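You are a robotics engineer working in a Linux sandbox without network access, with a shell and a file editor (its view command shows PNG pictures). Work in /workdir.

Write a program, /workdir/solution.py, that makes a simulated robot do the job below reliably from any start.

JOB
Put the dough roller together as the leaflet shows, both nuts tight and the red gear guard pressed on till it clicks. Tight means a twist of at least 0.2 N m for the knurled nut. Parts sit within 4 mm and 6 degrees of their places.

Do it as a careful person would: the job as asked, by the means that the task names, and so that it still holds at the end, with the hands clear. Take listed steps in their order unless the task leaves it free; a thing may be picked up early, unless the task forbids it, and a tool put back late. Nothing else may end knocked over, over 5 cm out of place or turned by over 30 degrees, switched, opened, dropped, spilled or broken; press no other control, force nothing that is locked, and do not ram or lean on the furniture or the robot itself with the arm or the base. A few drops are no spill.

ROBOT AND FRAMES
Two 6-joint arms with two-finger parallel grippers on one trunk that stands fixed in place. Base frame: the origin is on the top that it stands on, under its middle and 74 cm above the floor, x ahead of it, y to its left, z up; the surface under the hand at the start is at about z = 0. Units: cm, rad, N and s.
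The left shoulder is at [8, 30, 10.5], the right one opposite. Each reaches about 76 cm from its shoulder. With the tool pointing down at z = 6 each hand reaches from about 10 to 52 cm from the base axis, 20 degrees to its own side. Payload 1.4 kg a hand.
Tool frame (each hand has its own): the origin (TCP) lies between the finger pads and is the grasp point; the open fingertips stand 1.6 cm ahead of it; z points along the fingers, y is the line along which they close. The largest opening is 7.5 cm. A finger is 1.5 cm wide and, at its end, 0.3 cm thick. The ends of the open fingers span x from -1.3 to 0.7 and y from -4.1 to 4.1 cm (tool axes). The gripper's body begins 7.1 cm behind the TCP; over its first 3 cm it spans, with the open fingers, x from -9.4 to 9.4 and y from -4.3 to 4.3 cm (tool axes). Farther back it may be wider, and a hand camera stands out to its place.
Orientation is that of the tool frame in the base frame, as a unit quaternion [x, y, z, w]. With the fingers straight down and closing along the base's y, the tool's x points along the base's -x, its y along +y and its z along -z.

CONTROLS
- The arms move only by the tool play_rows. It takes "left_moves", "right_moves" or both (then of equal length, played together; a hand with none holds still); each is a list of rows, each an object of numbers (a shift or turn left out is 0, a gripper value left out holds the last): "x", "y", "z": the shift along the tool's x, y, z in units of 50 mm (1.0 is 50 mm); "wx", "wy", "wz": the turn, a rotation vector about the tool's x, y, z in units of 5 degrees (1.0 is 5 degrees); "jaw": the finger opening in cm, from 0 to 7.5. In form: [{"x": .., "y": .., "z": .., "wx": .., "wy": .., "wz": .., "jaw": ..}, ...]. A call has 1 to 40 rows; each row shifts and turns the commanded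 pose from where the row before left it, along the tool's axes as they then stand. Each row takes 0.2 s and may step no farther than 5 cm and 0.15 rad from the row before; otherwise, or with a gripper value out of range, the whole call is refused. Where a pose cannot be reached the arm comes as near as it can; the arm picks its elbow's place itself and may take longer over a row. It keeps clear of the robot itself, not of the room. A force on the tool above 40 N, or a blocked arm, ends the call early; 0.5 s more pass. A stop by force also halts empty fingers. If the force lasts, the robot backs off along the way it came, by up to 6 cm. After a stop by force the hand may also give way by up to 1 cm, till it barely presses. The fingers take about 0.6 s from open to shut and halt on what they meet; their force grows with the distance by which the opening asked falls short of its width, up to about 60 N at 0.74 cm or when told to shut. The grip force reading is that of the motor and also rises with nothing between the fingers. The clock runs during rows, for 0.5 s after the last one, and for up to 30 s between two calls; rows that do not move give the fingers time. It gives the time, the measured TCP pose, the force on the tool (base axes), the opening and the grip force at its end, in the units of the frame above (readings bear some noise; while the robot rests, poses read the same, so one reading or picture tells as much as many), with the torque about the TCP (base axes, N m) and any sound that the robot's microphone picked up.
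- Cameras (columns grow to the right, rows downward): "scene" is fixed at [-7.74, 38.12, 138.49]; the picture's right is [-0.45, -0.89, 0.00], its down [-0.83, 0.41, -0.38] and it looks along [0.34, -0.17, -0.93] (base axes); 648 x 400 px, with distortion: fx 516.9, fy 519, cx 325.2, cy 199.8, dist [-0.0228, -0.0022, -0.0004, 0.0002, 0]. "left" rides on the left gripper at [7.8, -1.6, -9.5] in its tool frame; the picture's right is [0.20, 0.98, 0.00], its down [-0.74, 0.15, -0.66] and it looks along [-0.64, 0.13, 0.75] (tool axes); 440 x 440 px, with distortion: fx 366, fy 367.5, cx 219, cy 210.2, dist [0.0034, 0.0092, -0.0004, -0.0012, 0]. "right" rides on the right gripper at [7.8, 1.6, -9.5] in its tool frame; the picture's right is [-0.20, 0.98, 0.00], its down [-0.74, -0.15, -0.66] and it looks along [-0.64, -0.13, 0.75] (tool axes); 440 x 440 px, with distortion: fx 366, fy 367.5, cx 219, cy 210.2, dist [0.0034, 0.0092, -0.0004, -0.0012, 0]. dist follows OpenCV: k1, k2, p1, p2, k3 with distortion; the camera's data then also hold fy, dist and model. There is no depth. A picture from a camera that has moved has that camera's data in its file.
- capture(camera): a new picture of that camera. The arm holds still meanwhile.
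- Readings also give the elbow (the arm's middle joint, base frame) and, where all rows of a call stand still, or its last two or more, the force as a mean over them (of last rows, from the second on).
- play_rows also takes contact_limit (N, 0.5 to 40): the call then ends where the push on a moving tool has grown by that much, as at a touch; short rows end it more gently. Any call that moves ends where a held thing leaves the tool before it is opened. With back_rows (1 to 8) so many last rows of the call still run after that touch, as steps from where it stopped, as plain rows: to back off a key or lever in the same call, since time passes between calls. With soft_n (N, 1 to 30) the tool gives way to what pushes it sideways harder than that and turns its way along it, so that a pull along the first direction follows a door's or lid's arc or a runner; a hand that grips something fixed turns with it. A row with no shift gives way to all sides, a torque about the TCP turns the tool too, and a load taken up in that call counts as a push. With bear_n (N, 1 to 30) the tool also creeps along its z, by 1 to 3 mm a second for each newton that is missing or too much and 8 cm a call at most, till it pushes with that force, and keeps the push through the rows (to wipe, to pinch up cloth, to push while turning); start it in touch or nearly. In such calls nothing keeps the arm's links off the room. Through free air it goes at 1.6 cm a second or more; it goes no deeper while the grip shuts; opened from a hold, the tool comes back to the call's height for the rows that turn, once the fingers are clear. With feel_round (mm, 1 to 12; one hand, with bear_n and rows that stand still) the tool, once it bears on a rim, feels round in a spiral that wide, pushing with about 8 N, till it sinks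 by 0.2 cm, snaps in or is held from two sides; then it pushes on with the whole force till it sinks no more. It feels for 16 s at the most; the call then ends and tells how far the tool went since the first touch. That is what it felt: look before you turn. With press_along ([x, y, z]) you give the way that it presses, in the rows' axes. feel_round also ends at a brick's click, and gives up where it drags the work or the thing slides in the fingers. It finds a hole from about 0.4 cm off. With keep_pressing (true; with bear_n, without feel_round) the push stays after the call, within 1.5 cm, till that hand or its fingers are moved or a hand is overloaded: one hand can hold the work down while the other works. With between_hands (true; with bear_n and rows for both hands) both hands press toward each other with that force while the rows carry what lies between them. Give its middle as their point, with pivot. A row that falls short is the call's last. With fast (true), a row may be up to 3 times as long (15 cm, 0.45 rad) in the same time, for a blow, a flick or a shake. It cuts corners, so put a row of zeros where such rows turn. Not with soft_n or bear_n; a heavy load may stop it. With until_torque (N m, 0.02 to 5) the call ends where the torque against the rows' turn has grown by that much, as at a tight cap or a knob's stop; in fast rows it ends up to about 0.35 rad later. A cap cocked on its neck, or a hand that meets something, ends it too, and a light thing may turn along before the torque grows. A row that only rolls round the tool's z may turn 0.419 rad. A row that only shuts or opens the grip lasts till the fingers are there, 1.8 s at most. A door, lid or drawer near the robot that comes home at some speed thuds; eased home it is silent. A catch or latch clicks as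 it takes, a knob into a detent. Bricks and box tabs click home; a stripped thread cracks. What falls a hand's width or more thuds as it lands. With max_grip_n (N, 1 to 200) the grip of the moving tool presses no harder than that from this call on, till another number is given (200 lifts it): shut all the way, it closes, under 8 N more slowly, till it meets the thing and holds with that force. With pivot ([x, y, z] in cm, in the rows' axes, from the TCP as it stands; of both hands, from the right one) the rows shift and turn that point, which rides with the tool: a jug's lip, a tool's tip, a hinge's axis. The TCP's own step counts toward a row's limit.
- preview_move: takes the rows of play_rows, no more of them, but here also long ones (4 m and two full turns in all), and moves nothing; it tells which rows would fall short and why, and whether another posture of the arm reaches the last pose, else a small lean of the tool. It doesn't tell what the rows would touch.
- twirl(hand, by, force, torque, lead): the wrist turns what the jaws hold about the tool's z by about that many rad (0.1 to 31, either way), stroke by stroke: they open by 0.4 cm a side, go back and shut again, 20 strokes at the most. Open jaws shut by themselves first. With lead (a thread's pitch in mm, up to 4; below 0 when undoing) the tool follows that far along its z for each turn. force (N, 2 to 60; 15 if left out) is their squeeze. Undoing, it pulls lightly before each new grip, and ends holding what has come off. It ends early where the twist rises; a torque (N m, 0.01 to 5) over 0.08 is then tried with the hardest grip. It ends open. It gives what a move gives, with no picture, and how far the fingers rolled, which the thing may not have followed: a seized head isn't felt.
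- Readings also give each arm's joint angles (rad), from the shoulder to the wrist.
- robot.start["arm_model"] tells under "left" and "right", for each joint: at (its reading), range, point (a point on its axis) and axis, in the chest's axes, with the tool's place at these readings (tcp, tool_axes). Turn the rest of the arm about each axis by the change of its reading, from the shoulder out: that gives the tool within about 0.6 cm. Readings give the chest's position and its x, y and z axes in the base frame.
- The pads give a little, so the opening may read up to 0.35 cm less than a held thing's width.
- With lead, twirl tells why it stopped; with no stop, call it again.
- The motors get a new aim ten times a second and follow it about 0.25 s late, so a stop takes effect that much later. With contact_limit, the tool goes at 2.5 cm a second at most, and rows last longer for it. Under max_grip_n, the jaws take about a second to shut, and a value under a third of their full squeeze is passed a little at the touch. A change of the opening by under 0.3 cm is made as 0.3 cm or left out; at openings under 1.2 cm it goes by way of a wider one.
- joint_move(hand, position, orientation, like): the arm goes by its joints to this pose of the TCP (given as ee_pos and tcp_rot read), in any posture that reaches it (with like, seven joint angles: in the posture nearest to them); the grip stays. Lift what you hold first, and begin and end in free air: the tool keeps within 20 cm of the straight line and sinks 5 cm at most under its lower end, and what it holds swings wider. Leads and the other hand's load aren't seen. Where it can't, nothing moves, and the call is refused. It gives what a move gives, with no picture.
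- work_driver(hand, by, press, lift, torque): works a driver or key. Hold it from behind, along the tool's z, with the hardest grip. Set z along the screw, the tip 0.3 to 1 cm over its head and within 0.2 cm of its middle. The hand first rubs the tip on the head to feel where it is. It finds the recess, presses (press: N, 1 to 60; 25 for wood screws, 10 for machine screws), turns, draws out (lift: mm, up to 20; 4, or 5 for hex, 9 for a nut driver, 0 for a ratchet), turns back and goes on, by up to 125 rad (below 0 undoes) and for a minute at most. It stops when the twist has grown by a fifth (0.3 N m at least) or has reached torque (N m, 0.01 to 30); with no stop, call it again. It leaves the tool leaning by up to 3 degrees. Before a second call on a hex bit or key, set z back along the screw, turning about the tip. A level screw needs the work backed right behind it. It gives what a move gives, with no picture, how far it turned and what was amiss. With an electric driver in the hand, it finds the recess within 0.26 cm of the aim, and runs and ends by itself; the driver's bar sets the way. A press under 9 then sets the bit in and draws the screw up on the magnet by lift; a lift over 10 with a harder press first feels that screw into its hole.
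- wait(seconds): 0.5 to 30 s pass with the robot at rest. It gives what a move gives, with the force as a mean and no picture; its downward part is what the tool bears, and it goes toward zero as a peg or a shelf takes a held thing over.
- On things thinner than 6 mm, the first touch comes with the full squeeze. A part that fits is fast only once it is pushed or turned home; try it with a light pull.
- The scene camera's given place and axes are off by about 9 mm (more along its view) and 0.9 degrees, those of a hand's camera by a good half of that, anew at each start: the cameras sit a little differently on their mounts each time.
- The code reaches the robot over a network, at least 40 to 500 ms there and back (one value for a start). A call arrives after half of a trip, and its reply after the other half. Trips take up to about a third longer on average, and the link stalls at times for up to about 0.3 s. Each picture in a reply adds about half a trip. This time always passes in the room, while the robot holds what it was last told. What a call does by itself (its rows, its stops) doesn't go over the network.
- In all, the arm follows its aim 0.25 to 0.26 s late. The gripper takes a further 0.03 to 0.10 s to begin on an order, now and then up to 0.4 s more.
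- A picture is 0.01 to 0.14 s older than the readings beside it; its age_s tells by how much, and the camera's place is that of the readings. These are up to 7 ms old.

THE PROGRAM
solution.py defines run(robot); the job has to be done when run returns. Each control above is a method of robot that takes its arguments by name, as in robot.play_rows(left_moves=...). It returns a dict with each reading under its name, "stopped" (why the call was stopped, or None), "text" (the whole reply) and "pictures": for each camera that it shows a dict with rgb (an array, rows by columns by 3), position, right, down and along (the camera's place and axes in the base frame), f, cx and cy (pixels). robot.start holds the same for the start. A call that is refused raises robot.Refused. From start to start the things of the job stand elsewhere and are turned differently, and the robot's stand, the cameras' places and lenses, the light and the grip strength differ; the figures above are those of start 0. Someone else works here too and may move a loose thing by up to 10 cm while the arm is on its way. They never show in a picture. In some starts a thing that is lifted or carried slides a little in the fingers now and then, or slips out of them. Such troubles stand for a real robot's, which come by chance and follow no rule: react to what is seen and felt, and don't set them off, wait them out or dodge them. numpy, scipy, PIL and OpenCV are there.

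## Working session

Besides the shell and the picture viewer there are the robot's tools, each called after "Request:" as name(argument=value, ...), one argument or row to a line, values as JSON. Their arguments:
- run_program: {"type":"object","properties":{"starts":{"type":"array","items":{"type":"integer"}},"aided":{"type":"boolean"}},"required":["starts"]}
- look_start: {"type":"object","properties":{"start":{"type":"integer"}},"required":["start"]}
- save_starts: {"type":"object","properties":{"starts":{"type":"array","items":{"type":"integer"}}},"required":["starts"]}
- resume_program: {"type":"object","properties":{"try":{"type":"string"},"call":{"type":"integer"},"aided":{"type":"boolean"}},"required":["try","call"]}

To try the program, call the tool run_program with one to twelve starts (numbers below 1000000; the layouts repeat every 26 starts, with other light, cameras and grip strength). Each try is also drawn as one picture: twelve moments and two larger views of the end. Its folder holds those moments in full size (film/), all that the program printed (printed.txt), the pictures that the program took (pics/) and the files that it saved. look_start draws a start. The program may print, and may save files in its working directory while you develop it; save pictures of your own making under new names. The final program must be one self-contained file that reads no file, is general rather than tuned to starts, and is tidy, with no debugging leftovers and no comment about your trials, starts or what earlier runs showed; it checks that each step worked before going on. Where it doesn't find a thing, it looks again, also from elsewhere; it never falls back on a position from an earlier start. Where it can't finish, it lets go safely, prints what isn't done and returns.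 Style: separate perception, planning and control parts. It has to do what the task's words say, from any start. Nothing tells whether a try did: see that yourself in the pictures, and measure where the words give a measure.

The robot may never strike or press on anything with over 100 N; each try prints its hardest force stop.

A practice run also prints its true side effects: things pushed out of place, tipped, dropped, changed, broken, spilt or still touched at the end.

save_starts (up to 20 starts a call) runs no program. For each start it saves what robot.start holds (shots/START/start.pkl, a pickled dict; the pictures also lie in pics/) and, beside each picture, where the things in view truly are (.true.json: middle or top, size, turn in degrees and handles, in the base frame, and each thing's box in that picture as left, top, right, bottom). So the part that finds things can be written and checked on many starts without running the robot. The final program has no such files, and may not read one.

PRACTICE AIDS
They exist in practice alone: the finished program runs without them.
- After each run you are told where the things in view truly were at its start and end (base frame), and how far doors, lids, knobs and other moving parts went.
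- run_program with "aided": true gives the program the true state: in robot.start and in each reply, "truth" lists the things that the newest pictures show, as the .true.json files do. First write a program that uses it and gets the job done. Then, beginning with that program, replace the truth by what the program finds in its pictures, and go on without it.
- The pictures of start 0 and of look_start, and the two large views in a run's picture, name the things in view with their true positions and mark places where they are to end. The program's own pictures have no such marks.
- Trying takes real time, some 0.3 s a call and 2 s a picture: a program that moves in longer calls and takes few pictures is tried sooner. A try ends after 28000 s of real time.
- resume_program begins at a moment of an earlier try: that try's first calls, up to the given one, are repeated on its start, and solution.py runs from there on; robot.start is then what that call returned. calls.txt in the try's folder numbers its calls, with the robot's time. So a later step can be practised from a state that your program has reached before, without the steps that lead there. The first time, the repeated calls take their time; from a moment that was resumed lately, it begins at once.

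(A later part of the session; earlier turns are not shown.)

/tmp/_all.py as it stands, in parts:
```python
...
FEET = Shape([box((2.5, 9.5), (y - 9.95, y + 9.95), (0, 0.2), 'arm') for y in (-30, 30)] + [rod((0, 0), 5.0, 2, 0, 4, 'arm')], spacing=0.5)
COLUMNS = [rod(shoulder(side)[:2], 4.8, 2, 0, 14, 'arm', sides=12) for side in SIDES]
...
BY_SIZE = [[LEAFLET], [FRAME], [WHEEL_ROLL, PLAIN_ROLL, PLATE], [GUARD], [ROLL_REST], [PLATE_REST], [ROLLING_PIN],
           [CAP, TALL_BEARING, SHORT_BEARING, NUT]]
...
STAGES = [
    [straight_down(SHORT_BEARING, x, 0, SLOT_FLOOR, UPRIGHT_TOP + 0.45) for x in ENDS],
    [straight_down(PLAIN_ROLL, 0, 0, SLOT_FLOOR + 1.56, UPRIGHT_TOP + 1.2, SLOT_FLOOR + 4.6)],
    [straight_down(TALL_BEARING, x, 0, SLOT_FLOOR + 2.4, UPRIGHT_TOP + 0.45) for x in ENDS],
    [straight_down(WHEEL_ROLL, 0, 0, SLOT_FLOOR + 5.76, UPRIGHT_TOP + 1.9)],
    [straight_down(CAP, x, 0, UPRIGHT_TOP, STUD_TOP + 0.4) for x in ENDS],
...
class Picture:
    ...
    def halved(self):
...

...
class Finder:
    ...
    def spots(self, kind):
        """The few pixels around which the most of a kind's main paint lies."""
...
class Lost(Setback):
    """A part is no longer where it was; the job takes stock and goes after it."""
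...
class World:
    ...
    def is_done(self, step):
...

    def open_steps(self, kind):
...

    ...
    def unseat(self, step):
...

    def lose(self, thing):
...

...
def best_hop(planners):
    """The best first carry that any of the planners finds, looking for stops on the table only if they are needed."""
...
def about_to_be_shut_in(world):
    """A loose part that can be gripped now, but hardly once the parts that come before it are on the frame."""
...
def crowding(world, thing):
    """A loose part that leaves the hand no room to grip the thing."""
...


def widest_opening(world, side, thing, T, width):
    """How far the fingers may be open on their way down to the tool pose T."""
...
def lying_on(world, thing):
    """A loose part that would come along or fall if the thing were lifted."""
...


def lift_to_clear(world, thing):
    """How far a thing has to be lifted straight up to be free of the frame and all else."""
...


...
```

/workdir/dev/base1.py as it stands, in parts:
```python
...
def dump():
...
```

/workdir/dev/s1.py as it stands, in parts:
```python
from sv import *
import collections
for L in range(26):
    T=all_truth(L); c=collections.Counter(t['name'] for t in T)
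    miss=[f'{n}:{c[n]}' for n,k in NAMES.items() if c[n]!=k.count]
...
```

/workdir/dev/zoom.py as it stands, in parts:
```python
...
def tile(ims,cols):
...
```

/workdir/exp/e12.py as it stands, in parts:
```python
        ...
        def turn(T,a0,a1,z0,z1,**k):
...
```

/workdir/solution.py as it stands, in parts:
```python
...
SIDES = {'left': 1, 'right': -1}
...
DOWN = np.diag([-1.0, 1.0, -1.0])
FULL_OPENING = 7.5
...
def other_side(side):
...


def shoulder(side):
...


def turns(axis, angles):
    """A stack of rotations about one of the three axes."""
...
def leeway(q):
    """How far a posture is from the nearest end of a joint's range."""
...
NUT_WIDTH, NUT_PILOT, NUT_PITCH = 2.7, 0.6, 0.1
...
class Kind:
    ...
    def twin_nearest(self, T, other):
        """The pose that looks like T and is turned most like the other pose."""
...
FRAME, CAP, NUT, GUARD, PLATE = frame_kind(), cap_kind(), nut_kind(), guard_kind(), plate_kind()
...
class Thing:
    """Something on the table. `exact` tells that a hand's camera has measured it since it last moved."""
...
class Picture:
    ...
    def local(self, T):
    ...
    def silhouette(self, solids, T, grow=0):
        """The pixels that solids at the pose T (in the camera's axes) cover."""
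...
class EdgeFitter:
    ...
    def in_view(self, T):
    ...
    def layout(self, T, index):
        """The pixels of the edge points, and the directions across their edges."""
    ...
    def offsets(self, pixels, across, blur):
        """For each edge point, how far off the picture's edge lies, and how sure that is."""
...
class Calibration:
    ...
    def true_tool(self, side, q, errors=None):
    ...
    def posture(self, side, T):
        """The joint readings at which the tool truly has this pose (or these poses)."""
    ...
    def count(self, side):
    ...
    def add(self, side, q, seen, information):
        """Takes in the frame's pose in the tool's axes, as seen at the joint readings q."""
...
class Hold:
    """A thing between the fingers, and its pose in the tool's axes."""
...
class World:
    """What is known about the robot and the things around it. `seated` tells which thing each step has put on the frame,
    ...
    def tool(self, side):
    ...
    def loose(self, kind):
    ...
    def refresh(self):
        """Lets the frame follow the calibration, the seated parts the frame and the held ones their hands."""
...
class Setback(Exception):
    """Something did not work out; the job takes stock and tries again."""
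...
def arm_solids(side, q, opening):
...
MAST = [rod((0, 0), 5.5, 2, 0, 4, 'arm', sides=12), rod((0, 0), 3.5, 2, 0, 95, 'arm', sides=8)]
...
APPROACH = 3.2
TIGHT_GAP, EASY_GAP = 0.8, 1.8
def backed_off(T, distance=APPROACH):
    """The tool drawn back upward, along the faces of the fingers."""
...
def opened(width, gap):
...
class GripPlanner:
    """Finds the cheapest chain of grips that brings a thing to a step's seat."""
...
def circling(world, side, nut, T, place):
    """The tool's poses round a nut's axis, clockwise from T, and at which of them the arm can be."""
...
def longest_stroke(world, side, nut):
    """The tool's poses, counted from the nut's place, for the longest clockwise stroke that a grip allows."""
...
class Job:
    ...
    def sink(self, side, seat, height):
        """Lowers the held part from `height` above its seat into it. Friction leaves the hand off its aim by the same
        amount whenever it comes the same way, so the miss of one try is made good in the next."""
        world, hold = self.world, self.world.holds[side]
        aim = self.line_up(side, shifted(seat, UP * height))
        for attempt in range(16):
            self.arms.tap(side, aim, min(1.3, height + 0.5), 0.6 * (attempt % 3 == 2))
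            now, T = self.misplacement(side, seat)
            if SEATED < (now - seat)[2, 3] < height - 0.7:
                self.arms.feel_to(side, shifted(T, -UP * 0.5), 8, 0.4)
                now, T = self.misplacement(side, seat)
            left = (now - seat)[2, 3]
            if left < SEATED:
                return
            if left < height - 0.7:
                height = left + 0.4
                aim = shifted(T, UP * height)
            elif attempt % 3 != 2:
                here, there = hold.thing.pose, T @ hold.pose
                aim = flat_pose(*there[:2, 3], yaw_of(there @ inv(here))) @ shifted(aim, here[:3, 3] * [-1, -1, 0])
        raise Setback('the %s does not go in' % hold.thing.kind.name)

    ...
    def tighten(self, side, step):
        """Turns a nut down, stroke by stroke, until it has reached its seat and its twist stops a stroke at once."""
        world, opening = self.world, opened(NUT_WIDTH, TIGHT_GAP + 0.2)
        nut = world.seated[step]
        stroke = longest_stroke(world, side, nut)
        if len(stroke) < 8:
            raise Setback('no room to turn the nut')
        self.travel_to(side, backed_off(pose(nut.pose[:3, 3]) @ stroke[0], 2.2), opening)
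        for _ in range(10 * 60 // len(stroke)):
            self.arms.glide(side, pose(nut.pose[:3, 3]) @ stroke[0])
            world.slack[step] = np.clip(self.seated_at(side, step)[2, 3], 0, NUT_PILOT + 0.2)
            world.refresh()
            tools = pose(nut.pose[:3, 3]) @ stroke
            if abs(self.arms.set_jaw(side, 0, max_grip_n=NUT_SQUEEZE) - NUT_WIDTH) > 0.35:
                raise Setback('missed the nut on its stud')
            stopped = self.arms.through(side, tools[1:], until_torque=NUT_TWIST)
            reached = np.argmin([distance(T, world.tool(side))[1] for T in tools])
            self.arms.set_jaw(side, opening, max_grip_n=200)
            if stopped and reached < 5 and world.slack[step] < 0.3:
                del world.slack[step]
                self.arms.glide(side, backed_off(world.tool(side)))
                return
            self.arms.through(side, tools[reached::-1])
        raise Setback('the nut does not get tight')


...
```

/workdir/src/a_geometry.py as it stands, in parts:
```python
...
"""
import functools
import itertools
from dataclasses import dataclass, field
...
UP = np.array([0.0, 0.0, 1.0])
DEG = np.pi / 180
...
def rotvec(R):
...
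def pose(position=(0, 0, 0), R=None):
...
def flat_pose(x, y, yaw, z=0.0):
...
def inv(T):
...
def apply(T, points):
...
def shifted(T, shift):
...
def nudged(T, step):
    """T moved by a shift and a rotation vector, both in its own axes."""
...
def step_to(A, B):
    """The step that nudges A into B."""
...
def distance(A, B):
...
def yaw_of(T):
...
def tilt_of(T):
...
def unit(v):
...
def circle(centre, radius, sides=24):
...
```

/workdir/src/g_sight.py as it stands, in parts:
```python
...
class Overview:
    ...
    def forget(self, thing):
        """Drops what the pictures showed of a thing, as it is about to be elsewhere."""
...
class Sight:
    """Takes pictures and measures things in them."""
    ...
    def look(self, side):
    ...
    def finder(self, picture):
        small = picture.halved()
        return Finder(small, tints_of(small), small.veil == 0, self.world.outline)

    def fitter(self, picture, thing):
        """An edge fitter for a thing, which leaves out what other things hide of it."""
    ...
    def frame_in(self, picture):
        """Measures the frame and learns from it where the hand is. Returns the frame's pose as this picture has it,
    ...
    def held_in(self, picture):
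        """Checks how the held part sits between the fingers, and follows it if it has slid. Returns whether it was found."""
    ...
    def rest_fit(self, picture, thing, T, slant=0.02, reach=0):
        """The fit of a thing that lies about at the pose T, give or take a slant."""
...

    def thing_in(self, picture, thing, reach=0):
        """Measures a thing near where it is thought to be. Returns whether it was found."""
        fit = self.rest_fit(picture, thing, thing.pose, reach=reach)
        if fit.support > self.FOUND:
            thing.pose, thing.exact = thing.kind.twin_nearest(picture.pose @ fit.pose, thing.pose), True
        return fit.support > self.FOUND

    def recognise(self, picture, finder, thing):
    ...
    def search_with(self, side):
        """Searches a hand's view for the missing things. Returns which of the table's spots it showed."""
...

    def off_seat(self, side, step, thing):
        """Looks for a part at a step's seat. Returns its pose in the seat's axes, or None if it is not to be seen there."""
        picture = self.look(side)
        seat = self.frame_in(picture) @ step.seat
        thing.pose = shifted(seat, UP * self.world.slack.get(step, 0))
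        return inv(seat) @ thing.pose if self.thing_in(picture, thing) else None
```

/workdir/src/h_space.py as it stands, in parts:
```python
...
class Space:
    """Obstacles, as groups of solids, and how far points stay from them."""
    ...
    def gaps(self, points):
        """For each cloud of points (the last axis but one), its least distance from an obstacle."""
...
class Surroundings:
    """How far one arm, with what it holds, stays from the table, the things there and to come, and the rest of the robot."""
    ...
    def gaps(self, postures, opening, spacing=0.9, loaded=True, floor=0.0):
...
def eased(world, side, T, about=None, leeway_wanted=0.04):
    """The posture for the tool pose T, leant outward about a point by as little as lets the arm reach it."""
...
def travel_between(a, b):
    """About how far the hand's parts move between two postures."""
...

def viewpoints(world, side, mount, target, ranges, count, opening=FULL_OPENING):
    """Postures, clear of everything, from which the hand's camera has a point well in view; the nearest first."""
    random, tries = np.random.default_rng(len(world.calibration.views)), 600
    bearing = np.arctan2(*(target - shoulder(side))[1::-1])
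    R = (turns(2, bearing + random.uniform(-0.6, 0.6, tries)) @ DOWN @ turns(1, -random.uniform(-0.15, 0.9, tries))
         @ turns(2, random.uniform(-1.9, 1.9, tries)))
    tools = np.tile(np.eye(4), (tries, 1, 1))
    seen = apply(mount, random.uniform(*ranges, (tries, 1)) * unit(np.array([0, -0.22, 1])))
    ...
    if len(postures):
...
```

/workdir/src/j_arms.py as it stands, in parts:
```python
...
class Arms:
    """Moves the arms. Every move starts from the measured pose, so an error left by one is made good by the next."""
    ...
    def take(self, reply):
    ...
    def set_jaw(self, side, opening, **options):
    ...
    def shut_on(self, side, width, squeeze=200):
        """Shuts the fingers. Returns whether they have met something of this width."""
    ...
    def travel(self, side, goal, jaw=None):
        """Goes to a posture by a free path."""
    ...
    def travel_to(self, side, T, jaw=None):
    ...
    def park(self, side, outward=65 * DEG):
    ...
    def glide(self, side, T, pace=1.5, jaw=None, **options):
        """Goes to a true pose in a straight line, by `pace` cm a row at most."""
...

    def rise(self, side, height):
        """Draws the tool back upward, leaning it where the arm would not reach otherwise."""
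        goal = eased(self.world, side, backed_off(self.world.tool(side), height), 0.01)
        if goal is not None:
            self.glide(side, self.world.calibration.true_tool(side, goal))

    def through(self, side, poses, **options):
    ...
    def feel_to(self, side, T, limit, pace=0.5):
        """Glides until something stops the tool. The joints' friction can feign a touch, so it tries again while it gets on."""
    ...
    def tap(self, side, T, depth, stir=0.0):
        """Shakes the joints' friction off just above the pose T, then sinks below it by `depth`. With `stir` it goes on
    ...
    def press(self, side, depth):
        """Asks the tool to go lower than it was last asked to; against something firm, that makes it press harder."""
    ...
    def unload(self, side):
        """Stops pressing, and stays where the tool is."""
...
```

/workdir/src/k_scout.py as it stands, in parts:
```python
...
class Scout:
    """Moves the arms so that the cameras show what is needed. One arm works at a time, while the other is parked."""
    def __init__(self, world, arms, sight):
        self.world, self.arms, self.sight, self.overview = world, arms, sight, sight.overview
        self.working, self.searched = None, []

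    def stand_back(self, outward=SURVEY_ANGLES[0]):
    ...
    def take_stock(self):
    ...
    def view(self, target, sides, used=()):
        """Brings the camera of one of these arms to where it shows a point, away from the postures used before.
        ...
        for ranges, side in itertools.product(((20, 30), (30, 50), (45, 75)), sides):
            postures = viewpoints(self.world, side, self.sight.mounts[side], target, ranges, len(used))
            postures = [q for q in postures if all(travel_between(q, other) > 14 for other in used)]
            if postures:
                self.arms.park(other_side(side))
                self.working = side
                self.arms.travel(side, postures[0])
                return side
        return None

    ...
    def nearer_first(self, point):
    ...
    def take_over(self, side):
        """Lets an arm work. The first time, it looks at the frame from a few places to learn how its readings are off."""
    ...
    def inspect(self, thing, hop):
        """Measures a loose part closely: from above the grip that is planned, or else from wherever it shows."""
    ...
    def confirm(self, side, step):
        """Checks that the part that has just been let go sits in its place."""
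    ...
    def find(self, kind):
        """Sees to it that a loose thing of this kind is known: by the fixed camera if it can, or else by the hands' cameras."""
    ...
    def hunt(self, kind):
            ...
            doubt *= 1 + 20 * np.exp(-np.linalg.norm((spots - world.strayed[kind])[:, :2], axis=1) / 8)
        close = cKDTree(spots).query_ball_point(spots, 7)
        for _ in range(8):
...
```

```bash
cd /workdir; python - <<'EOF'
import re
def sub(p,a,b):
    s=open(p).read(); assert s.count(a)==1,(p,a,s.count(a)); open(p,'w').write(s.replace(a,b))
sub('src/j_arms.py',"height), 0.01)","height), leeway_wanted=0.01)")
sub('src/a_geometry.py',"import functools\n","import collections\nimport functools\n")
s=open('src/h_space.py').read()
i=s.index('def viewpoints(')
s=s[:i]+'''def viewpoint(world, side, mount, target, ranges, used):
    """A free posture, away from those used before, in which the hand's camera has a point well in view; or None."""
    random, tries = np.random.default_rng(len(used)), 600
    bearing = np.arctan2(*(target - shoulder(side))[1::-1])
    R = (turns(2, bearing + random.uniform(-0.6, 0.6, tries)) @ DOWN @ turns(1, -random.uniform(-0.15, 0.9, tries))
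         @ turns(2, random.uniform(-1.9, 1.9, tries)))
    tools = np.tile(np.eye(4), (tries, 1, 1))
    seen = apply(mount, random.uniform(*ranges, (tries, 1)) * unit(np.array([0, -0.22, 1])))
    tools[:, :3, :3], tools[:, :3, 3] = R, target - np.einsum('nij,nj->ni', R, seen)
    postures, cameras = world.calibration.posture(side, tools), tools @ mount
    fine = (leeway(postures) > 0.06) & (cameras[:, 2, 2] < -0.55)
    for other in used:
        fine &= travel_between(postures, other) > 14
    if not fine.any():
        return None
    postures, lines = postures[fine], target + np.linspace(0.1, 0.6, 20)[:, None] * (cameras[fine, None, :3, 3] - target)
    hidden = Space([thing.bulk for thing in world.things if np.linalg.norm(thing.middle - target) > 0.5]).gaps(lines) < 0
    around = Surroundings(world, side, alone=True)
    best_first = postures[np.argsort(travel_between(postures, world.postures[side]) + 100 * hidden)]
    return next((q for q in best_first if around.gaps(q[None], FULL_OPENING)[0] >= Space.FAR - 0.1), None)
'''
open('src/h_space.py','w').write(s)
sub('src/k_scout.py','''            postures = viewpoints(self.world, side, self.sight.mounts[side], target, ranges, len(used))
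            postures = [q for q in postures if all(travel_between(q, other) > 14 for other in used)]
            if postures:
                self.arms.park(other_side(side))
                self.working = side
                self.arms.travel(side, postures[0])
''','''            posture = viewpoint(self.world, side, self.sight.mounts[side], target, ranges, used)
            if posture is not None:
                self.arms.park(other_side(side))
                self.working = side
                self.arms.travel(side, posture)
''')
sub('src/k_scout.py',"self.working, self.searched = None, []","self.working, self.searched = None, collections.defaultdict(collections.Counter)")
s=open('src/k_scout.py').read()
i=s.index('        close = cKDTree(spots)')
s=s[:i]+'''        close, searched = cKDTree(spots).query_ball_point(spots, 7), self.searched[kind]
        for _ in range(8):
            left = doubt * 0.2 ** np.array([searched[tuple(spot)] for spot in spots])
            target = np.argmax([left[some].sum() for some in close])
            searched.update(map(tuple, spots[close[target]]))
            if side := self.view(spots[target], self.nearer_first(spots[target])):
                searched.update(map(tuple, spots[self.sight.search_with(side)]))
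                if world.loose(kind):
                    searched.clear()
                    return True
        return False
'''
open('src/k_scout.py','w').write(s)
sub('src/g_sight.py','''    def thing_in(self, picture, thing, reach=0):
        """Measures a thing near where it is thought to be. Returns whether it was found."""
        fit = self.rest_fit(picture, thing, thing.pose, reach=reach)
        if fit.support > self.FOUND:
            thing.pose, thing.exact = thing.kind.twin_nearest(picture.pose @ fit.pose, thing.pose), True
        return fit.support > self.FOUND
''','''    def thing_in(self, picture, thing, reach=0, support=FOUND):
        """Measures a thing near where it is thought to be. Returns whether it was found."""
        fit = self.rest_fit(picture, thing, thing.pose, reach=reach)
        if fit.support > support:
            thing.pose, thing.exact = thing.kind.twin_nearest(picture.pose @ fit.pose, thing.pose), True
        return fit.support > support
''')
sub('src/g_sight.py',"def off_seat(self, side, step, thing):","def off_seat(self, side, step, thing, support=FOUND):")
sub('src/g_sight.py',"if self.thing_in(picture, thing) else None","if self.thing_in(picture, thing, support=support) else None")
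sub('src/g_sight.py','''        small = picture.halved()
        return Finder''','''        small, other = picture.halved(), other_side(picture.side)
        robot = COLUMNS + FEET.solids + MAST + arm_solids(other, self.world.postures[other], self.world.openings[other])
        ahead = [solid for solid in robot if apply(inv(small.pose), solid.corners)[:, 2].min() > 1]
        small.veil |= small.silhouette(ahead, inv(small.pose), 2)
        return Finder''')
EOF
cat > src/l_handler.py <<'EOF'


# ======================================================================================
# Control: handling the parts
# ======================================================================================

SEATED = 0.25
NUT_SQUEEZE, NUT_TWIST = 40, 0.33
CLIP_FORCE = 34


class Handler:
    """Picks parts up, puts them down, fits them to the frame and makes them fast."""

    def __init__(self, world, arms, sight):
        self.world, self.arms, self.sight = world, arms, sight

    def pick(self, hop):
        world, arms, side, grip, thing = self.world, self.arms, hop.side, hop.grip, hop.thing
        thing.pose = hop.start
        opening = widest_opening(world, side, thing, thing.pose @ grip.pose, grip.width)
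        arms.travel_to(side, backed_off(thing.pose @ grip.pose), opening)
        if not self.sight.thing_in(self.sight.look(side), thing, 12):
            thing.exact = False
            raise Lost('the %s is not under the hand' % thing.kind.name)
        T, lift = thing.pose @ grip.pose, lift_to_clear(world, thing)
        arms.glide(side, backed_off(T, APPROACH - 0.3))
        arms.feel_to(side, T, 12)
        if distance(world.tool(side), T)[0] > 0.6:
            thing.exact = False
            raise Setback('the fingers do not get round the %s' % thing.kind.name)
        if not arms.shut_on(side, grip.width):
            thing.exact = False
            arms.set_jaw(side, opening)
            raise Setback('the fingers missed the %s' % thing.kind.name)
        self.sight.overview.forget(thing)
        play = step_to(np.eye(4), inv(world.tool(side)) @ T) * [1, 0, 1, 0, 1, 0]
        world.holds[side] = Hold(thing, nudged(np.eye(4), play) @ inv(grip.pose), grip.width)
        if not arms.feel_to(side, arms.within_reach(side, shifted(world.tool(side), UP * lift)), 20):
            raise Setback('the %s does not come up' % thing.kind.name)
        if not self.sight.held_in(self.sight.look(side)):
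            raise Setback('the %s does not sit well between the fingers' % thing.kind.name)

    def let_go(self, side, retreat=APPROACH):
        self.arms.unload(side)
        hold, self.world.holds[side] = self.world.holds[side], None
        self.arms.set_jaw(side, opened(hold.width, TIGHT_GAP))
        self.arms.rise(side, retreat)

    def put_down(self, side, place):
        hold = self.world.holds[side]
        self.arms.travel_to(side, shifted(place @ inv(hold.pose), UP * APPROACH))
        self.sight.held_in(self.sight.look(side))
        self.arms.glide(side, shifted(place @ inv(hold.pose), UP * 0.8))
        self.lower(side, 2.1)

    def lower(self, side, depth):
        """Lowers the held part until it bears on something, and lets go of it."""
        thing = self.world.holds[side].thing
        self.arms.feel_to(side, self.arms.within_reach(side, shifted(self.world.tool(side), -UP * depth)), 6, 0.25)
        self.let_go(side)
        thing.exact = False

    def misplacement(self, side, place):
        """Looks at the held part and the frame. Returns how the part is off a place in the frame's axes, as a shift
        and an angle, and the tool's pose that puts it there."""
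        picture, hold = self.sight.look(side), self.world.holds[side]
        self.sight.held_in(picture)
        frame = self.sight.frame_in(picture)
        now = inv(frame) @ hold.thing.pose
        return (now - place)[:3, 3], distance(now, place)[1], frame @ place @ inv(hold.pose)

    def line_up(self, side, place):
        """Brings the held part to a place in the frame's axes. Returns the tool's pose for that."""
        for _ in range(4):
            shift, angle, T = self.misplacement(side, place)
            if np.linalg.norm(shift[:2]) < 0.3 and abs(shift[2]) < 0.5 and angle < 1.2 * DEG:
                break
            self.arms.glide(side, T)
        return T

    def sink(self, side, place, height):
        """Lowers the held part from a height above a place into it. Friction leaves the hand off its aim by the same
        amount whenever it comes the same way, so the miss of one try is made good in the next."""
        hold = self.world.holds[side]
        aim = self.line_up(side, shifted(place, UP * height))
        for attempt in range(12):
            self.arms.tap(side, aim, min(1.3, height + 0.5), 0.6 * (attempt % 3 == 2))
            (*_, left), _, T = self.misplacement(side, place)
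            if SEATED < left < height - 0.7:
                self.arms.feel_to(side, shifted(T, -UP * 0.5), 8, 0.4)
                (*_, left), _, T = self.misplacement(side, place)
            if left < SEATED:
                return
            if left < height - 0.7:
                height = left + 0.4
                aim = shifted(T, UP * height)
            elif attempt % 3 != 2:
                here, there = hold.thing.pose, T @ hold.pose
                aim = flat_pose(*there[:2, 3], yaw_of(there @ inv(here))) @ shifted(aim, here[:3, 3] * [-1, -1, 0])
        raise Setback('the %s does not go in' % hold.thing.kind.name)

    def fit(self, hop):
        """Brings the held part along its way to its seat, and lets go of it there."""
        world, side, step, hold = self.world, hop.side, hop.step, self.world.holds[hop.side]
        seat = step.kind.twin_nearest(step.seat, inv(world.frame.pose) @ hop.goal)
        entries = [world.frame.pose @ shifted(seat, step.way[0] + UP * extra) @ inv(hold.pose) for extra in (1.2, 0.7, 0.2)]
        self.arms.travel_to(side, next((T for T in entries if self.arms.reaches(side, T)), entries[-1]))
        try:
            for shift in step.way[:-1]:
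                self.line_up(side, shifted(seat, shift))
            self.sink(side, shifted(seat, UP * step.catch), step.way[-1][2] - step.catch)
            if step.kind is NUT:
                self.start_thread(side, step)
            elif step.catch:
                self.clip_on(side)
        except Setback:
            for shift in step.way[::-1] if world.holds[side] else ():
                self.arms.feel_to(side, self.arms.within_reach(side, world.frame.pose @ shifted(seat, shift) @ inv(hold.pose)), 20)
            raise
        world.seated[step] = hop.thing
        if step.kind is NUT:
            world.slack[step] = step.catch
        self.let_go(side, 2.2 if step.kind is NUT else APPROACH)

    def clip_on(self, side):
        """Presses the held part down, harder and harder, until it clicks."""
        self.arms.sounds = ''
        for _ in range(14):
            stopped = self.arms.press(side, 0.4)
            if 'snap' in self.arms.sounds or 'click' in self.arms.sounds:
                return
            if stopped or self.arms.forces[side][2] > CLIP_FORCE:
                break
        raise Setback('the %s does not click' % self.world.holds[side].thing.kind.name)

    def start_thread(self, side, step):
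        """Gives the held nut, which sits on its stud's smooth tip, its first turn."""
        world = self.world
        tools, fine = circling(world, side, world.holds[side].thing, shifted(world.tool(side), -UP * 0.4), world.seat(step)[:3, 3])
        self.arms.through(side, tools[:np.r_[True, fine[1:], False].argmin()], pressing=True)

    def tighten(self, side, step, stroke):
        """Turns a nut down, stroke by stroke, until it has reached its seat and its twist stops a stroke at once."""
        world, arms, nut, opening = self.world, self.arms, self.world.seated[step], opened(NUT_WIDTH, TIGHT_GAP + 0.2)
        arms.travel_to(side, backed_off(pose(nut.pose[:3, 3]) @ stroke[0], 2.2), opening)
        for _ in range(10 * 60 // len(stroke)):
            arms.glide(side, pose(nut.pose[:3, 3]) @ stroke[0])
            off = self.sight.off_seat(side, step, nut)
            if off is not None:
                world.slack[step] = np.clip(off[2, 3], 0, step.catch + 0.2)
            world.refresh()
            tools = pose(nut.pose[:3, 3]) @ stroke
            if not arms.shut_on(side, NUT_WIDTH, NUT_SQUEEZE):
                arms.set_jaw(side, opening, max_grip_n=200)
                world.lose(world.unseat(step))
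                raise Lost('the nut is not on its stud')
            stopped = arms.through(side, tools[1:], until_torque=NUT_TWIST)
            reached = np.argmin([distance(T, world.tool(side))[1] for T in tools])
            arms.set_jaw(side, opening, max_grip_n=200)
            if stopped and reached < 5 and world.slack[step] < 0.3:
                del world.slack[step]
                return arms.rise(side, APPROACH)
            arms.through(side, tools[reached::-1])
        raise Setback('the nut does not get tight')
EOF
cat > src/m_job.py <<'EOF'


# ======================================================================================
# The job
# ======================================================================================

class Job:
    """Works through the leaflet. After a setback it frees the hands, takes stock and goes on from what it then knows."""

    MOST_TRIES, MOST_SETBACKS = 80, 24

    def __init__(self, robot):
        self.world = World()
        self.arms = Arms(robot, self.world)
        self.sight = Sight(robot, self.world, self.arms)
        self.scout = Scout(self.world, self.arms, self.sight)
        self.handler = Handler(self.world, self.arms, self.sight)
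        self.failed, self.setbacks = [], 0

    def steps_due(self):
        """What is left of the first stage that is not done."""
        return next(filter(None, ([step for step in stage if not self.world.is_done(step)] for stage in STAGES)), [])

    def dislike(self, kind, side, grip):
        """A change of arms costs a little; a grip like one that has failed costs more."""
        alike = [distance(twin @ hop.grip.pose, grip.pose) for hop in self.failed if hop.thing.kind is kind and hop.side == side
                 for twin in kind.twins[:1]]
        return 0.8 * (side != self.scout.working) + sum(2.0 * np.exp(-shift - turn / (20 * DEG)) for shift, turn in alike)

    def plan(self, things, aside=False):
        return best_hop([GripPlanner(self.world, thing, step, functools.partial(self.dislike, thing.kind), aside)
                         for thing in things for step in self.world.open_steps(thing.kind)])

    def next_hop(self, kind):
        """The next carry toward putting a part of this kind on the frame, with that part or one in the way."""
        world, scout = self.world, self.scout
        thing = about_to_be_shut_in(world)
        if not thing:
            scout.find(kind)
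        things, aside = [thing] if thing else world.loose(kind), False
        for _ in range(3):
            if not things:
                return None
            hop = self.plan(things, aside)
            thing = hop.thing if hop else min(things, key=lambda thing: thing.exact)
            scout.inspect(thing, hop)
            hop = self.plan([thing], aside)
            in_the_way = lying_on(world, thing) or (None if hop else crowding(world, thing))
            if not in_the_way:
                if hop and (hop.cost < GripPlanner.DEAD_END or aside or thing.kind is not kind):
                    return hop
                break
            things, aside = [in_the_way], in_the_way.kind is not kind
        raise Setback('no way to bring the %s to its place' % thing.kind.name)

    def carry(self, hop):
        self.scout.take_over(hop.side)
        try:
            self.handler.pick(hop)
            if hop.final:
                self.handler.fit(hop)
                self.scout.confirm(hop.side, hop.step)
            else:
                self.handler.put_down(hop.side, hop.goal)
        except Setback as setback:
            if not isinstance(setback, Lost):
                self.failed.append(hop)
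            raise

    def tighten(self, step):
        strokes = {side: longest_stroke(self.world, side, self.world.seated[step]) for side in SIDES}
        side = max(SIDES, key=lambda side: len(strokes[side]) * (1.5 if side == self.scout.working else 1))
        if len(strokes[side]) < 8:
            raise Setback('no room to turn the nut')
        self.scout.take_over(side)
        self.handler.tighten(side, step, strokes[side])

    def advance(self):
        """Tightens one nut or carries one part."""
        steps = self.steps_due()
        self.scout.find(FRAME)
        for step in steps:
            if step in self.world.slack:
                return self.tighten(step)
        self.scout.take_stock()
        if hop := self.next_hop(steps[0].kind):
            self.carry(hop)

    def free_hands(self):
        """Puts down what is held, on a free spot if there is a way to one, and draws the arms back."""
        for side, hold in self.world.holds.items():
            if hold:
                try:
                    hop = self.plan([hold.thing], aside=True)
                    if hop:
                        self.handler.put_down(side, hop.goal)
                finally:
                    if self.world.holds[side]:
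                        self.handler.lower(side, hold.thing.lowest + 1)
            elif side == self.scout.working:
                self.arms.rise(side, APPROACH)
        self.scout.stand_back()

    def attempt(self, action):
        """Returns whether the action went through. If it did not, the hands are freed for what comes next."""
        for first, doing in zip((True, False, False), (action, self.free_hands, self.free_hands)):
            try:
                doing()
                return first
            except Setback as setback:
                print('Setback:', setback)
                self.setbacks += first
        return False

    def run(self):
        any(self.attempt(self.scout.survey) for _ in range(3))
        for _ in range(self.MOST_TRIES):
            if self.steps_due() and self.setbacks < self.MOST_SETBACKS:
                self.attempt(self.advance)
        self.attempt(self.scout.stand_back)
        undone = [step.kind.name for stage in STAGES for step in stage if not self.world.is_done(step)]
        print('Not done: ' + ', '.join(undone) if undone else 'The dough roller is assembled.')


def run(robot):
    Job(robot).run()
EOF
python - <<'EOF'
def sub(p,a,b):
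    s=open(p).read(); assert s.count(a)==1,(p,a,s.count(a)); open(p,'w').write(s.replace(a,b))
sub('/workdir/src/j_arms.py','''    def rise(self, side, height):
        """Draws the tool back upward, leaning it where the arm would not reach otherwise."""
        goal = eased(self.world, side, backed_off(self.world.tool(side), height), leeway_wanted=0.01)
        if goal is not None:
            self.glide(side, self.world.calibration.true_tool(side, goal))
''','''    def reaches(self, side, T):
        return leeway(self.world.calibration.posture(side, T)) > 0.04

    def within_reach(self, side, T):
        """The tool pose T, leant where the arm would not reach it otherwise; if nothing helps, the pose that the tool has."""
        goal = eased(self.world, side, T, leeway_wanted=0.0)
        return self.world.tool(side) if goal is None else self.world.calibration.true_tool(side, goal)

    def rise(self, side, height):
        self.glide(side, self.within_reach(side, backed_off(self.world.tool(side), height)))
''')
EOF
cat > exp/aid.py <<'EOF'


# ---------------- dev only ----------------
import pickle, time, traceback, os, builtins, glob
_LOG=None
def print(*a,**k):
    global _LOG
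    _LOG=_LOG or open('log.txt','w',buffering=1); builtins.print(*a,file=_LOG,**k)
np.set_printoptions(precision=2, suppress=True, linewidth=220)
cv2.setNumThreads(1)
class Spy:
    def __init__(s,robot): s.r=robot; s.start=robot.start; s.Refused=robot.Refused; s.n=0; s.loud=False; s.pics=0; s.t=0; s.last=robot.start
    def __getattr__(s,name):
        def f(**k):
            s.n+=1; r=getattr(s.r,name)(**k); s.t=r.get('time',s.t); s.pics+=len(r.get('pictures') or ())
            if name!='capture': s.last=r
            extra={a:v for a,v in r.items() if not a.startswith(('left_','right_','chest','truth','pict','text','time','stopped','taken','stops')) and 'allow' not in a}
            if name!='capture' and (r['stopped'] or extra or s.loud or name!='play_rows' or 'until_torque' in k or 'max_grip_n' in k):
                h='left' if 'left_moves' in k or k.get('hand')=='left' else 'right'
                print(f'  #{s.n} {h[0]}',{a:v for a,v in k.items() if 'moves' not in a},'STOP:'+str(r['stopped']).replace('the force on the tool changed by as much as was asked','touch').replace('stopped in ','').split('; the commanded')[0][:120] if r['stopped'] else '',r[h+'_ee_pos'],'F',r[h+'_contact_force'],'M',r[h+'_wrist_torque'],'o',r[h+'_opening'],str(extra)[:200] if extra else '')
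            return r
        return f
SPY=None
def brief(T): return np.r_[T[:3,3],np.degrees(rotvec(T[:3,:3]))]
def lies(T): return np.r_[T[:3,3],np.degrees([yaw_of(T),tilt_of(T)])].round(1)
def spy_on(cls,name,show,before=None):
    old=getattr(cls,name)
    def new(self,*a,**k):
        if before: before(self,*a)
        out=old(self,*a,**k)
        if show: show(self,out,*a)
        return out
    setattr(cls,name,new)
CPU=collections.Counter()
def timed(owner,name):
    old=getattr(owner,name) if owner else globals()[name]
    def new(*a,**k):
        t=time.process_time()
        try: return old(*a,**k)
        finally: CPU[name]+=time.process_time()-t
    setattr(owner,name,new) if owner else globals().__setitem__(name,new)
for o,n in ((None,'find_path'),(None,'best_hop'),(None,'viewpoint'),(None,'about_to_be_shut_in'),(None,'longest_stroke'),(None,'parking'),(Overview,'add'),(Overview,'take_stock'),(Sight,'look'),(Sight,'frame_in'),(Sight,'held_in'),(Sight,'recognise'),(Sight,'thing_in'),(Calibration,'solve'),(GripPlanner,'__init__')): timed(o,n)
LASTFIT=[None]; FITS=[]
def _fit(f,out,*a): LASTFIT[0]=out; FITS.append((f,out))
spy_on(EdgeFitter,'refine',_fit)
def sup(): return '%.2f/%d'%max((f.support,f.count) for _,f in FITS) if FITS else '-'
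def clear(*a): FITS.clear()
OVER={}
def overlay(pic,items):
    key=id(pic)
    if OVER.get('key')!=key or OVER['n']!=SPY.n: OVER.update(key=key,n=SPY.n,im=cv2.resize((255*(pic.rgb[...,::-1]/255.)**0.8).astype(np.uint8),None,fx=2,fy=2,interpolation=cv2.INTER_CUBIC))
    im=OVER['im']
    for f,T in items:
        i=f.in_view(T)
        if not len(i): continue
        uv,n=f.layout(T,i); d,w=f.offsets(uv,n,1.0)
        for (u,v),ww in zip((uv+.5)*2-.5,w): cv2.circle(im,(int(u*16),int(v*16)),12,(0,255,0) if ww>.4 else (0,0,255),-1,cv2.LINE_AA,4)
    os.makedirs('ov',exist_ok=True); cv2.imwrite(f'ov/{SPY.n}.jpg',im,[1,80])
def ov(s,p,t): overlay(p,[(s.fitter(p,t),p.local(t.pose))])
def show_held(s,out,p):
    h=s.world.holds[p.side]; print(f'  #{SPY.n} held {out} {sup()}',brief(h.pose)); ov(s,p,h.thing)
def show_thing(s,out,p,t,*a): print(f'  #{SPY.n} thing {t.kind.name} {out} {sup()}',lies(t.pose)); ov(s,p,t)
def show_rec(s,out,p,f,t): print(f'  #{SPY.n} recognise {t.kind.name} {out} {sup()}',lies(t.pose)); ov(s,p,t)
def show_frame(s,out,p):
    SUP[0]=sup(); ov(s,p,Thing(FRAME,out) if 0 else s.world.frame)
    if not s.world.holds[p.side]: print(f'  #{SPY.n} frame {p.side[0]} {sup()}',lies(out))
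SUP=['']
spy_on(Sight,'held_in',show_held,clear); spy_on(Sight,'thing_in',show_thing,clear); spy_on(Sight,'recognise',show_rec,clear); spy_on(Sight,'frame_in',show_frame,clear)
spy_on(Sight,'off_seat',lambda s,out,*a: print('     off_seat',None if out is None else lies(out) if a[1].kind is NUT else brief(out)))
spy_on(Handler,'misplacement',lambda s,out,side,place: print(f'     off z{place[2,3]:.1f}',out[0],f'{out[1]/DEG:.1f}deg frame {SUP[0]} F',s.arms.forces[side]))
spy_on(World,'add',lambda w,out,k,T: print(f'  #{SPY.n} + {k.name}',lies(T)))
spy_on(World,'lose',lambda w,out,t: print(f'  #{SPY.n} - {t.kind.name}',lies(t.pose)))
spy_on(World,'drop',None,lambda w,side: print(f'  #{SPY.n} DROP {w.holds[side].thing.kind.name}',lies(w.holds[side].thing.pose),'in frame',lies(inv(w.frame.pose)@w.holds[side].thing.pose)))
spy_on(Arms,'tap',None,lambda a,side,T,depth,stir=0: print(f'  #{SPY.n+1} tap',stir or ''))
spy_on(Arms,'press',lambda a,out,side,d: print(f'  #{SPY.n} press',a.read[side][:3,3],a.forces[side]))
spy_on(Job,'carry',None,lambda j,h: print(f'== #{SPY.n} t{SPY.t:.0f} carry {h.thing.kind.name} {h.side} cost {h.cost:.1f} {"final" if h.final else "stop"} from',lies(h.start),'to',lies(h.goal),'grip',brief(h.grip.pose).round(1),h.grip.width))
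spy_on(Handler,'tighten',None,lambda h,side,step,stroke: print(f'== #{SPY.n} t{SPY.t:.0f} tighten {side} {len(stroke)}'))
spy_on(Scout,'hunt',None,lambda s,k: print(f'== #{SPY.n} hunt {k.name}'))
spy_on(Job,'free_hands',None,lambda j: print(f'  #{SPY.n} free_hands'))
KINDS=[k for g in BY_SIZE for k in g]; FLAT=[s for g in STAGES for s in g]; STATIC=KINDS+FLAT+[g for k in KINDS for g in k.grips+k.turning]; SID={id(o):i for i,o in enumerate(STATIC)}
CLASSES={n:c for n,c in list(globals().items()) if isinstance(c,type) and n in 'Job World Arms Sight Scout Handler Overview Picture Calibration Thing Hold Hop Fit Grip'.split()}
class Saver(pickle.Pickler):
    def persistent_id(s,o): return 'spy' if isinstance(o,Spy) else SID[id(o)] if id(o) in SID else 'c'+o.__name__ if isinstance(o,type) and CLASSES.get(o.__name__) is o else None
    def reducer_override(s,o): return (blank,(type(o),),{k:v for k,v in vars(o).items() if k not in('smooth','slope_x','slope_y','grain','edge_maps')}) if type(o).__name__ in CLASSES and not isinstance(o,type) else NotImplemented
import copyreg
def blank(c): return c.__new__(c)
blank=copyreg.__newobj__
class Loader(pickle.Unpickler):
    def persistent_load(s,i): return SPY if i=='spy' else STATIC[i] if isinstance(i,int) else CLASSES[i[1:]]
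def save(job,*a):
    os.makedirs('st',exist_ok=True); o=job.sight.overview; t=o.tint; o.tint=t.astype(np.float16)
    with open(f'st/{SPY.n}.pkl','wb') as f: Saver(f).dump(job)
    o.tint=t; print(f'SAVED {SPY.n} t{SPY.t:.0f} cpu {time.process_time():.0f}')
def load(path):
    job=Loader(open(path,'rb')).load(); o=job.sight.overview; o.tint=o.tint.astype(np.float32); return job
spy_on(Job,'advance',None,save)
def run(robot):
    global SPY
    SPY=Spy(robot)
    try:
        if robot.start['time']>0.5:
            path=open('/workdir/resume.txt').read().strip(); SPY.n=int(path.split('/')[-1][:-4]); job=load(path); job.scout.survey=lambda: None
            job.arms.take(robot.start) if 'left_ee_pos' in robot.start else 0
        else: job=Job(SPY)
        job.run(); save(job)
    except Exception: print(traceback.format_exc()); builtins.print('CRASH')
    print('END calls',SPY.n,'pics',SPY.pics,'t',SPY.t,'cpu',round(time.process_time()),{k:round(v) for k,v in CPU.items()})
EOF
cat > mk.sh <<'EOF'
#!/bin/sh
# mk.sh [final]: builds solution.py from src (with the dev spy unless "final")
cd /workdir
if [ "$1" = final ]; then cat src/*.py > solution.py; else cat src/*.py exp/aid.py > solution.py; fi
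python -c "import solution" && wc -l solution.py
EOF
chmod +x mk.sh; ./mk.sh; python -m pyflakes solution.py 2>/dev/null | head; df -h /workdir | tail -1; free -g | head -2
```

```text
2521 solution.py
/dev/vda        252G  2.8G   79G   4% /
               total        used        free      shared  buff/cache   available
Mem:               3           0           3           0           0           3
```

```bash
mkdir -p /tmp/t && cd /tmp/t && python - <<'EOF'
import sys,pickle,time
sys.path.insert(0,'/workdir')
t=time.time()
import solution as S
print('import',time.time()-t)
class R:
    start=pickle.load(open('/workdir/shots/3/start.pkl','rb')); Refused=KeyError
S.SPY=S.Spy(R)
j=S.Job(S.SPY); j.sight.overview.take_stock(); S.save(j); k=S.load('st/0.pkl'); k.sight.overview.take_stock(); k.sight.overview.add(R.start['pictures']['scene']); print(len(k.world.things), time.process_time())
import resource; print(resource.getrusage(0).ru_maxrss/1e3,'MB')
EOF
cat log.txt; ls -la st
```

```text
import 0.7622294425964355
17 7.093047127
227.892 MB
  #0 + leaflet [ 60.1  38.9  -0.  -80.1   0. ]
  #0 + frame [ 29.1  39.4   0.  -89.3   0. ]
  #0 + handwheel roll [ 43.9  66.    4.6 -81.5   0. ]
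  #0 + plate [50.6  9.3 -0.  33.7  0. ]
  #0 + plain roll [ 34.8  64.8   4.6 -82.4   0. ]
  #0 + guard [  27.6   68.2   -0.  -166.7    0. ]
  #0 + roll rest [39.4 65.5  0.  99.   0. ]
  #0 + plate rest [45.1  7.1 -0.  96.9  0. ]
  #0 + rolling pin [ 61.9 -22.8   0.    0.    0. ]
  #0 + cap [35.5 -9.7 -0.  55.   0. ]
  #0 + cap [ 26.9   1.2  -0.  130.    0. ]
  #0 + tall bearing [ 11.2  -2.8  -0.  135.    0. ]
  #0 + tall bearing [  5.5  15.5  -0.  100.    0. ]
  #0 + short bearing [10.3 45.7 -0.  10.   0. ]
  #0 + short bearing [11.6 21.7 -0.  20.   0. ]
  #0 + nut [ 11.9  55.6  -0.  -10.    0. ]
  #0 + nut [ 22.1  69.6  -0.  -10.    0. ]
SAVED 0 t0 cpu 6
total 2848
drwxr-xr-x 2 agent agent    4096 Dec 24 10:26 .
drwxr-xr-x 3 agent agent    4096 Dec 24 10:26 ..
-rw-r--r-- 1 agent agent 2906211 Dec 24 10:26 0.pkl
```

Request:
run_program(
  starts=[0,2,3,9],
)

```text
start 0: the program ran to its end; ended at 241 s after 80 calls; force stops 0; side effects: roller low1 is still touched; picture: runs/023_start0/film.png
truly, at the start (base frame, cm): roller frame middle [27.2, 17.2, 6.9], turned 6.0 degrees; short bearing middle [44.7, 8.1, 1.2], turned 172.0 degrees; tall bearing middle [12.9, -16.4, 2.1], turned 131.0 degrees; bearing cap middle [31.6, -13.8, 0.6], turned 146.0 degrees; short bearing middle [36.9, -27.8, 1.2], turned 112.0 degrees; tall bearing middle [38.7, -19.5, 2.1], turned 130.0 degrees; bearing cap middle [28.9, -0.5, 0.6], turned 78.0 degrees; plain roll middle [44.7, 39.1, 4.6], turned -78.0 degrees; handwheel roll middle [53.0, 43.2, 4.6], turned -78.0 degrees; feed plate middle [60.1, -13.0, 0.9], turned -74.0 degrees; feed plate middle [56.2, 12.6, 0.9], turned 168.0 degrees; knurled nut middle [17.9, 0.3, 0.9], turned -168.0 degrees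; knurled nut middle [24.3, 39.5, 0.9], turned -46.0 degrees; gear guard middle [20.7, 52.4, 6.0], turned -96.0 degrees; roll rest middle [49.0, 41.1, 2.4], turned -78.0 degrees; plate rest middle [48.4, -10.3, 0.6], turned -85.0 degrees
truly, at the end (base frame, cm): roller frame middle [27.2, 17.2, 6.9], turned 6.0 degrees; short bearing middle [32.9, 17.8, 5.7], turned -174.0 degrees; tall bearing middle [12.9, -16.4, 2.1], turned 131.0 degrees; bearing cap middle [31.6, -13.8, 0.6], turned 146.0 degrees; short bearing middle [24.7, 18.1, 39.1], turned 155.0 degrees; tall bearing middle [38.7, -19.5, 2.1], turned 130.0 degrees; bearing cap middle [28.9, -0.5, 0.6], turned 78.0 degrees; plain roll middle [44.7, 39.1, 4.6], turned -78.0 degrees; handwheel roll middle [53.0, 43.2, 4.6], turned -78.0 degrees; feed plate middle [60.1, -13.0, 0.9], turned -74.0 degrees; feed plate middle [56.2, 12.6, 0.9], turned 168.0 degrees; knurled nut middle [17.9, 0.3, 0.9], turned -168.0 degrees; roll rest middle [49.0, 41.1, 2.4], turned -78.0 degrees

start 2: the program ran to its end; ended at 647 s after 190 calls; force stops 0; side effects: none; picture: runs/023_start2/film.png
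truly, at the start (base frame, cm): roller frame middle [26.8, 9.1, 6.9], turned 94.0 degrees; short bearing middle [10.8, -16.8, 1.2], turned 168.0 degrees; tall bearing middle [12.5, -8.3, 2.1], turned 11.0 degrees; bearing cap middle [30.5, -12.8, 0.6], turned 98.0 degrees; short bearing middle [58.2, -5.7, 1.2], turned -170.0 degrees; tall bearing middle [20.4, -26.3, 2.1], turned 69.0 degrees; bearing cap middle [41.7, -20.7, 0.6], turned 36.0 degrees; plain roll middle [33.7, 39.2, 4.6], turned -96.0 degrees; handwheel roll middle [42.9, 40.4, 4.6], turned -96.0 degrees; feed plate middle [51.3, -19.7, 1.5], turned 7.0 degrees; feed plate middle [49.9, 11.8, 0.9], turned -117.0 degrees; knurled nut middle [24.4, 46.3, 0.9], turned 149.0 degrees; gear guard middle [55.3, 28.5, 6.0], turned 31.0 degrees; roll rest middle [38.4, 39.7, 2.4], turned -96.0 degrees; plate rest middle [44.6, -10.0, 0.6], turned -90.0 degrees; rolling pin middle [66.6, -43.0, 2.8], turned 0.0 degrees
truly, at the end (base frame, cm): roller frame middle [29.3, 10.1, 6.9], turned 104.0 degrees; short bearing middle [10.8, -16.8, 1.2], turned 168.0 degrees; tall bearing middle [17.4, -5.2, 2.1], turned 22.0 degrees; bearing cap middle [30.5, -12.8, 0.6], turned 98.0 degrees; short bearing middle [58.2, -5.7, 1.2], turned -170.0 degrees; tall bearing middle [20.4, -26.3, 2.1], turned 69.0 degrees; bearing cap middle [41.7, -20.7, 0.6], turned 36.0 degrees; plain roll middle [33.7, 39.2, 4.6], turned -96.0 degrees; handwheel roll middle [42.9, 40.4, 4.6], turned -96.0 degrees; feed plate middle [51.3, -19.7, 1.5], turned 7.0 degrees; feed plate middle [49.9, 11.8, 0.9], turned -117.0 degrees; knurled nut middle [24.4, 46.3, 0.9], turned 149.0 degrees; knurled nut middle [20.5, 39.6, 0.9], turned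 25.0 degrees; gear guard middle [55.3, 28.5, 6.0], turned 31.0 degrees; roll rest middle [38.4, 39.7, 2.4], turned -96.0 degrees

start 3: the program ran to its end; ended at 817 s after 363 calls; force stops 0; side effects: none; picture: runs/023_start3/film.png
truly, at the start (base frame, cm): roller frame middle [29.1, 38.1, 6.9], turned -89.0 degrees; short bearing middle [10.3, 45.5, 1.2], turned -170.0 degrees; tall bearing middle [5.6, 15.6, 2.1], turned -82.0 degrees; bearing cap middle [26.9, 1.5, 0.6], turned 131.0 degrees; short bearing middle [11.3, 21.7, 1.2], turned -155.0 degrees; tall bearing middle [11.0, -2.8, 2.1], turned 135.0 degrees; bearing cap middle [35.3, -9.5, 0.6], turned 52.0 degrees; plain roll middle [34.9, 63.7, 4.6], turned -82.0 degrees; handwheel roll middle [43.5, 67.1, 4.6], turned -82.0 degrees; feed plate middle [50.2, 9.4, 2.0], turned 31.0 degrees; feed plate middle [48.0, 29.5, 0.9], turned 64.0 degrees; knurled nut middle [22.0, 69.6, 0.9], turned -155.0 degrees; knurled nut middle [12.0, 55.5, 0.9], turned -93.0 degrees; gear guard middle [27.4, 68.1, 6.0], turned -171.0 degrees; rolling pin middle [61.6, -23.0, 2.8], turned 0.0 degrees; plate rest middle [44.8, 7.1, 0.6], turned -82.0 degrees
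truly, at the end (base frame, cm): roller frame middle [29.1, 38.1, 6.9], turned -89.0 degrees; short bearing middle [29.0, 46.4, 5.7], turned 91.0 degrees; tall bearing middle [-3.5, 12.8, 2.1], turned -83.0 degrees; bearing cap middle [26.9, 1.5, 0.6], turned 131.0 degrees; short bearing middle [11.3, 21.7, 1.2], turned -155.0 degrees; tall bearing middle [11.0, -2.8, 2.1], turned 135.0 degrees; bearing cap middle [35.3, -9.5, 0.6], turned 52.0 degrees; plain roll middle [34.9, 63.7, 4.6], turned -82.0 degrees; handwheel roll middle [43.5, 67.1, 4.6], turned -82.0 degrees; feed plate middle [50.2, 9.4, 2.0], turned 31.0 degrees; feed plate middle [48.0, 29.5, 0.9], turned 64.0 degrees; knurled nut middle [22.0, 69.6, 0.9], turned -155.0 degrees; gear guard middle [27.4, 68.1, 6.0], turned -171.0 degrees; roll rest middle [39.3, 65.4, 2.4], turned -82.0 degrees

start 9: the program ran to its end; ended at 639 s after 272 calls; force stops 0; side effects: none; picture: runs/023_start9/film.png
truly, at the start (base frame, cm): roller frame middle [22.8, -18.9, 6.9], turned 95.0 degrees; short bearing middle [21.8, -38.7, 1.2], turned 112.0 degrees; tall bearing middle [39.4, -19.9, 2.1], turned 152.0 degrees; bearing cap middle [27.8, -38.2, 0.6], turned 2.0 degrees; short bearing middle [10.5, -43.2, 1.2], turned -66.0 degrees; tall bearing middle [17.8, -50.8, 2.1], turned -8.0 degrees; bearing cap middle [42.7, -54.8, 0.6], turned -165.0 degrees; plain roll middle [34.5, 11.3, 4.6], turned -68.0 degrees; handwheel roll middle [42.0, 16.8, 4.6], turned -68.0 degrees; feed plate middle [41.2, -43.3, 1.8], turned 66.0 degrees; feed plate middle [54.2, -29.9, 0.9], turned 179.0 degrees; knurled nut middle [27.2, -1.3, 0.9], turned 87.0 degrees; knurled nut middle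 [45.5, -18.5, 0.9], turned -77.0 degrees; gear guard middle [13.3, 14.1, 6.0], turned -102.0 degrees; roll rest middle [38.3, 14.0, 2.4], turned -68.0 degrees; plate rest middle [50.1, -43.3, 0.6], turned -113.0 degrees
truly, at the end (base frame, cm): roller frame middle [22.8, -18.9, 6.9], turned 95.0 degrees; short bearing middle [22.4, -13.1, 5.7], turned 96.0 degrees; tall bearing middle [39.4, -19.9, 2.1], turned 152.0 degrees; bearing cap middle [27.8, -38.2, 0.6], turned 2.0 degrees; short bearing middle [10.5, -43.2, 1.2], turned -66.0 degrees; bearing cap middle [42.7, -54.8, 0.6], turned -165.0 degrees; plain roll middle [34.5, 11.3, 4.6], turned -68.0 degrees; handwheel roll middle [42.0, 16.8, 4.6], turned -68.0 degrees; feed plate middle [41.2, -43.3, 1.8], turned 66.0 degrees; feed plate middle [54.2, -29.9, 0.9], turned 179.0 degrees; knurled nut middle [27.2, -1.3, 0.9], turned 87.0 degrees; knurled nut middle [45.5, -18.5, 0.9], turned -77.0 degrees; gear guard middle [13.3, 14.1, 6.0], turned -102.0 degrees; plate rest middle [50.1, -43.3, 0.6], turned -113.0 degrees
```

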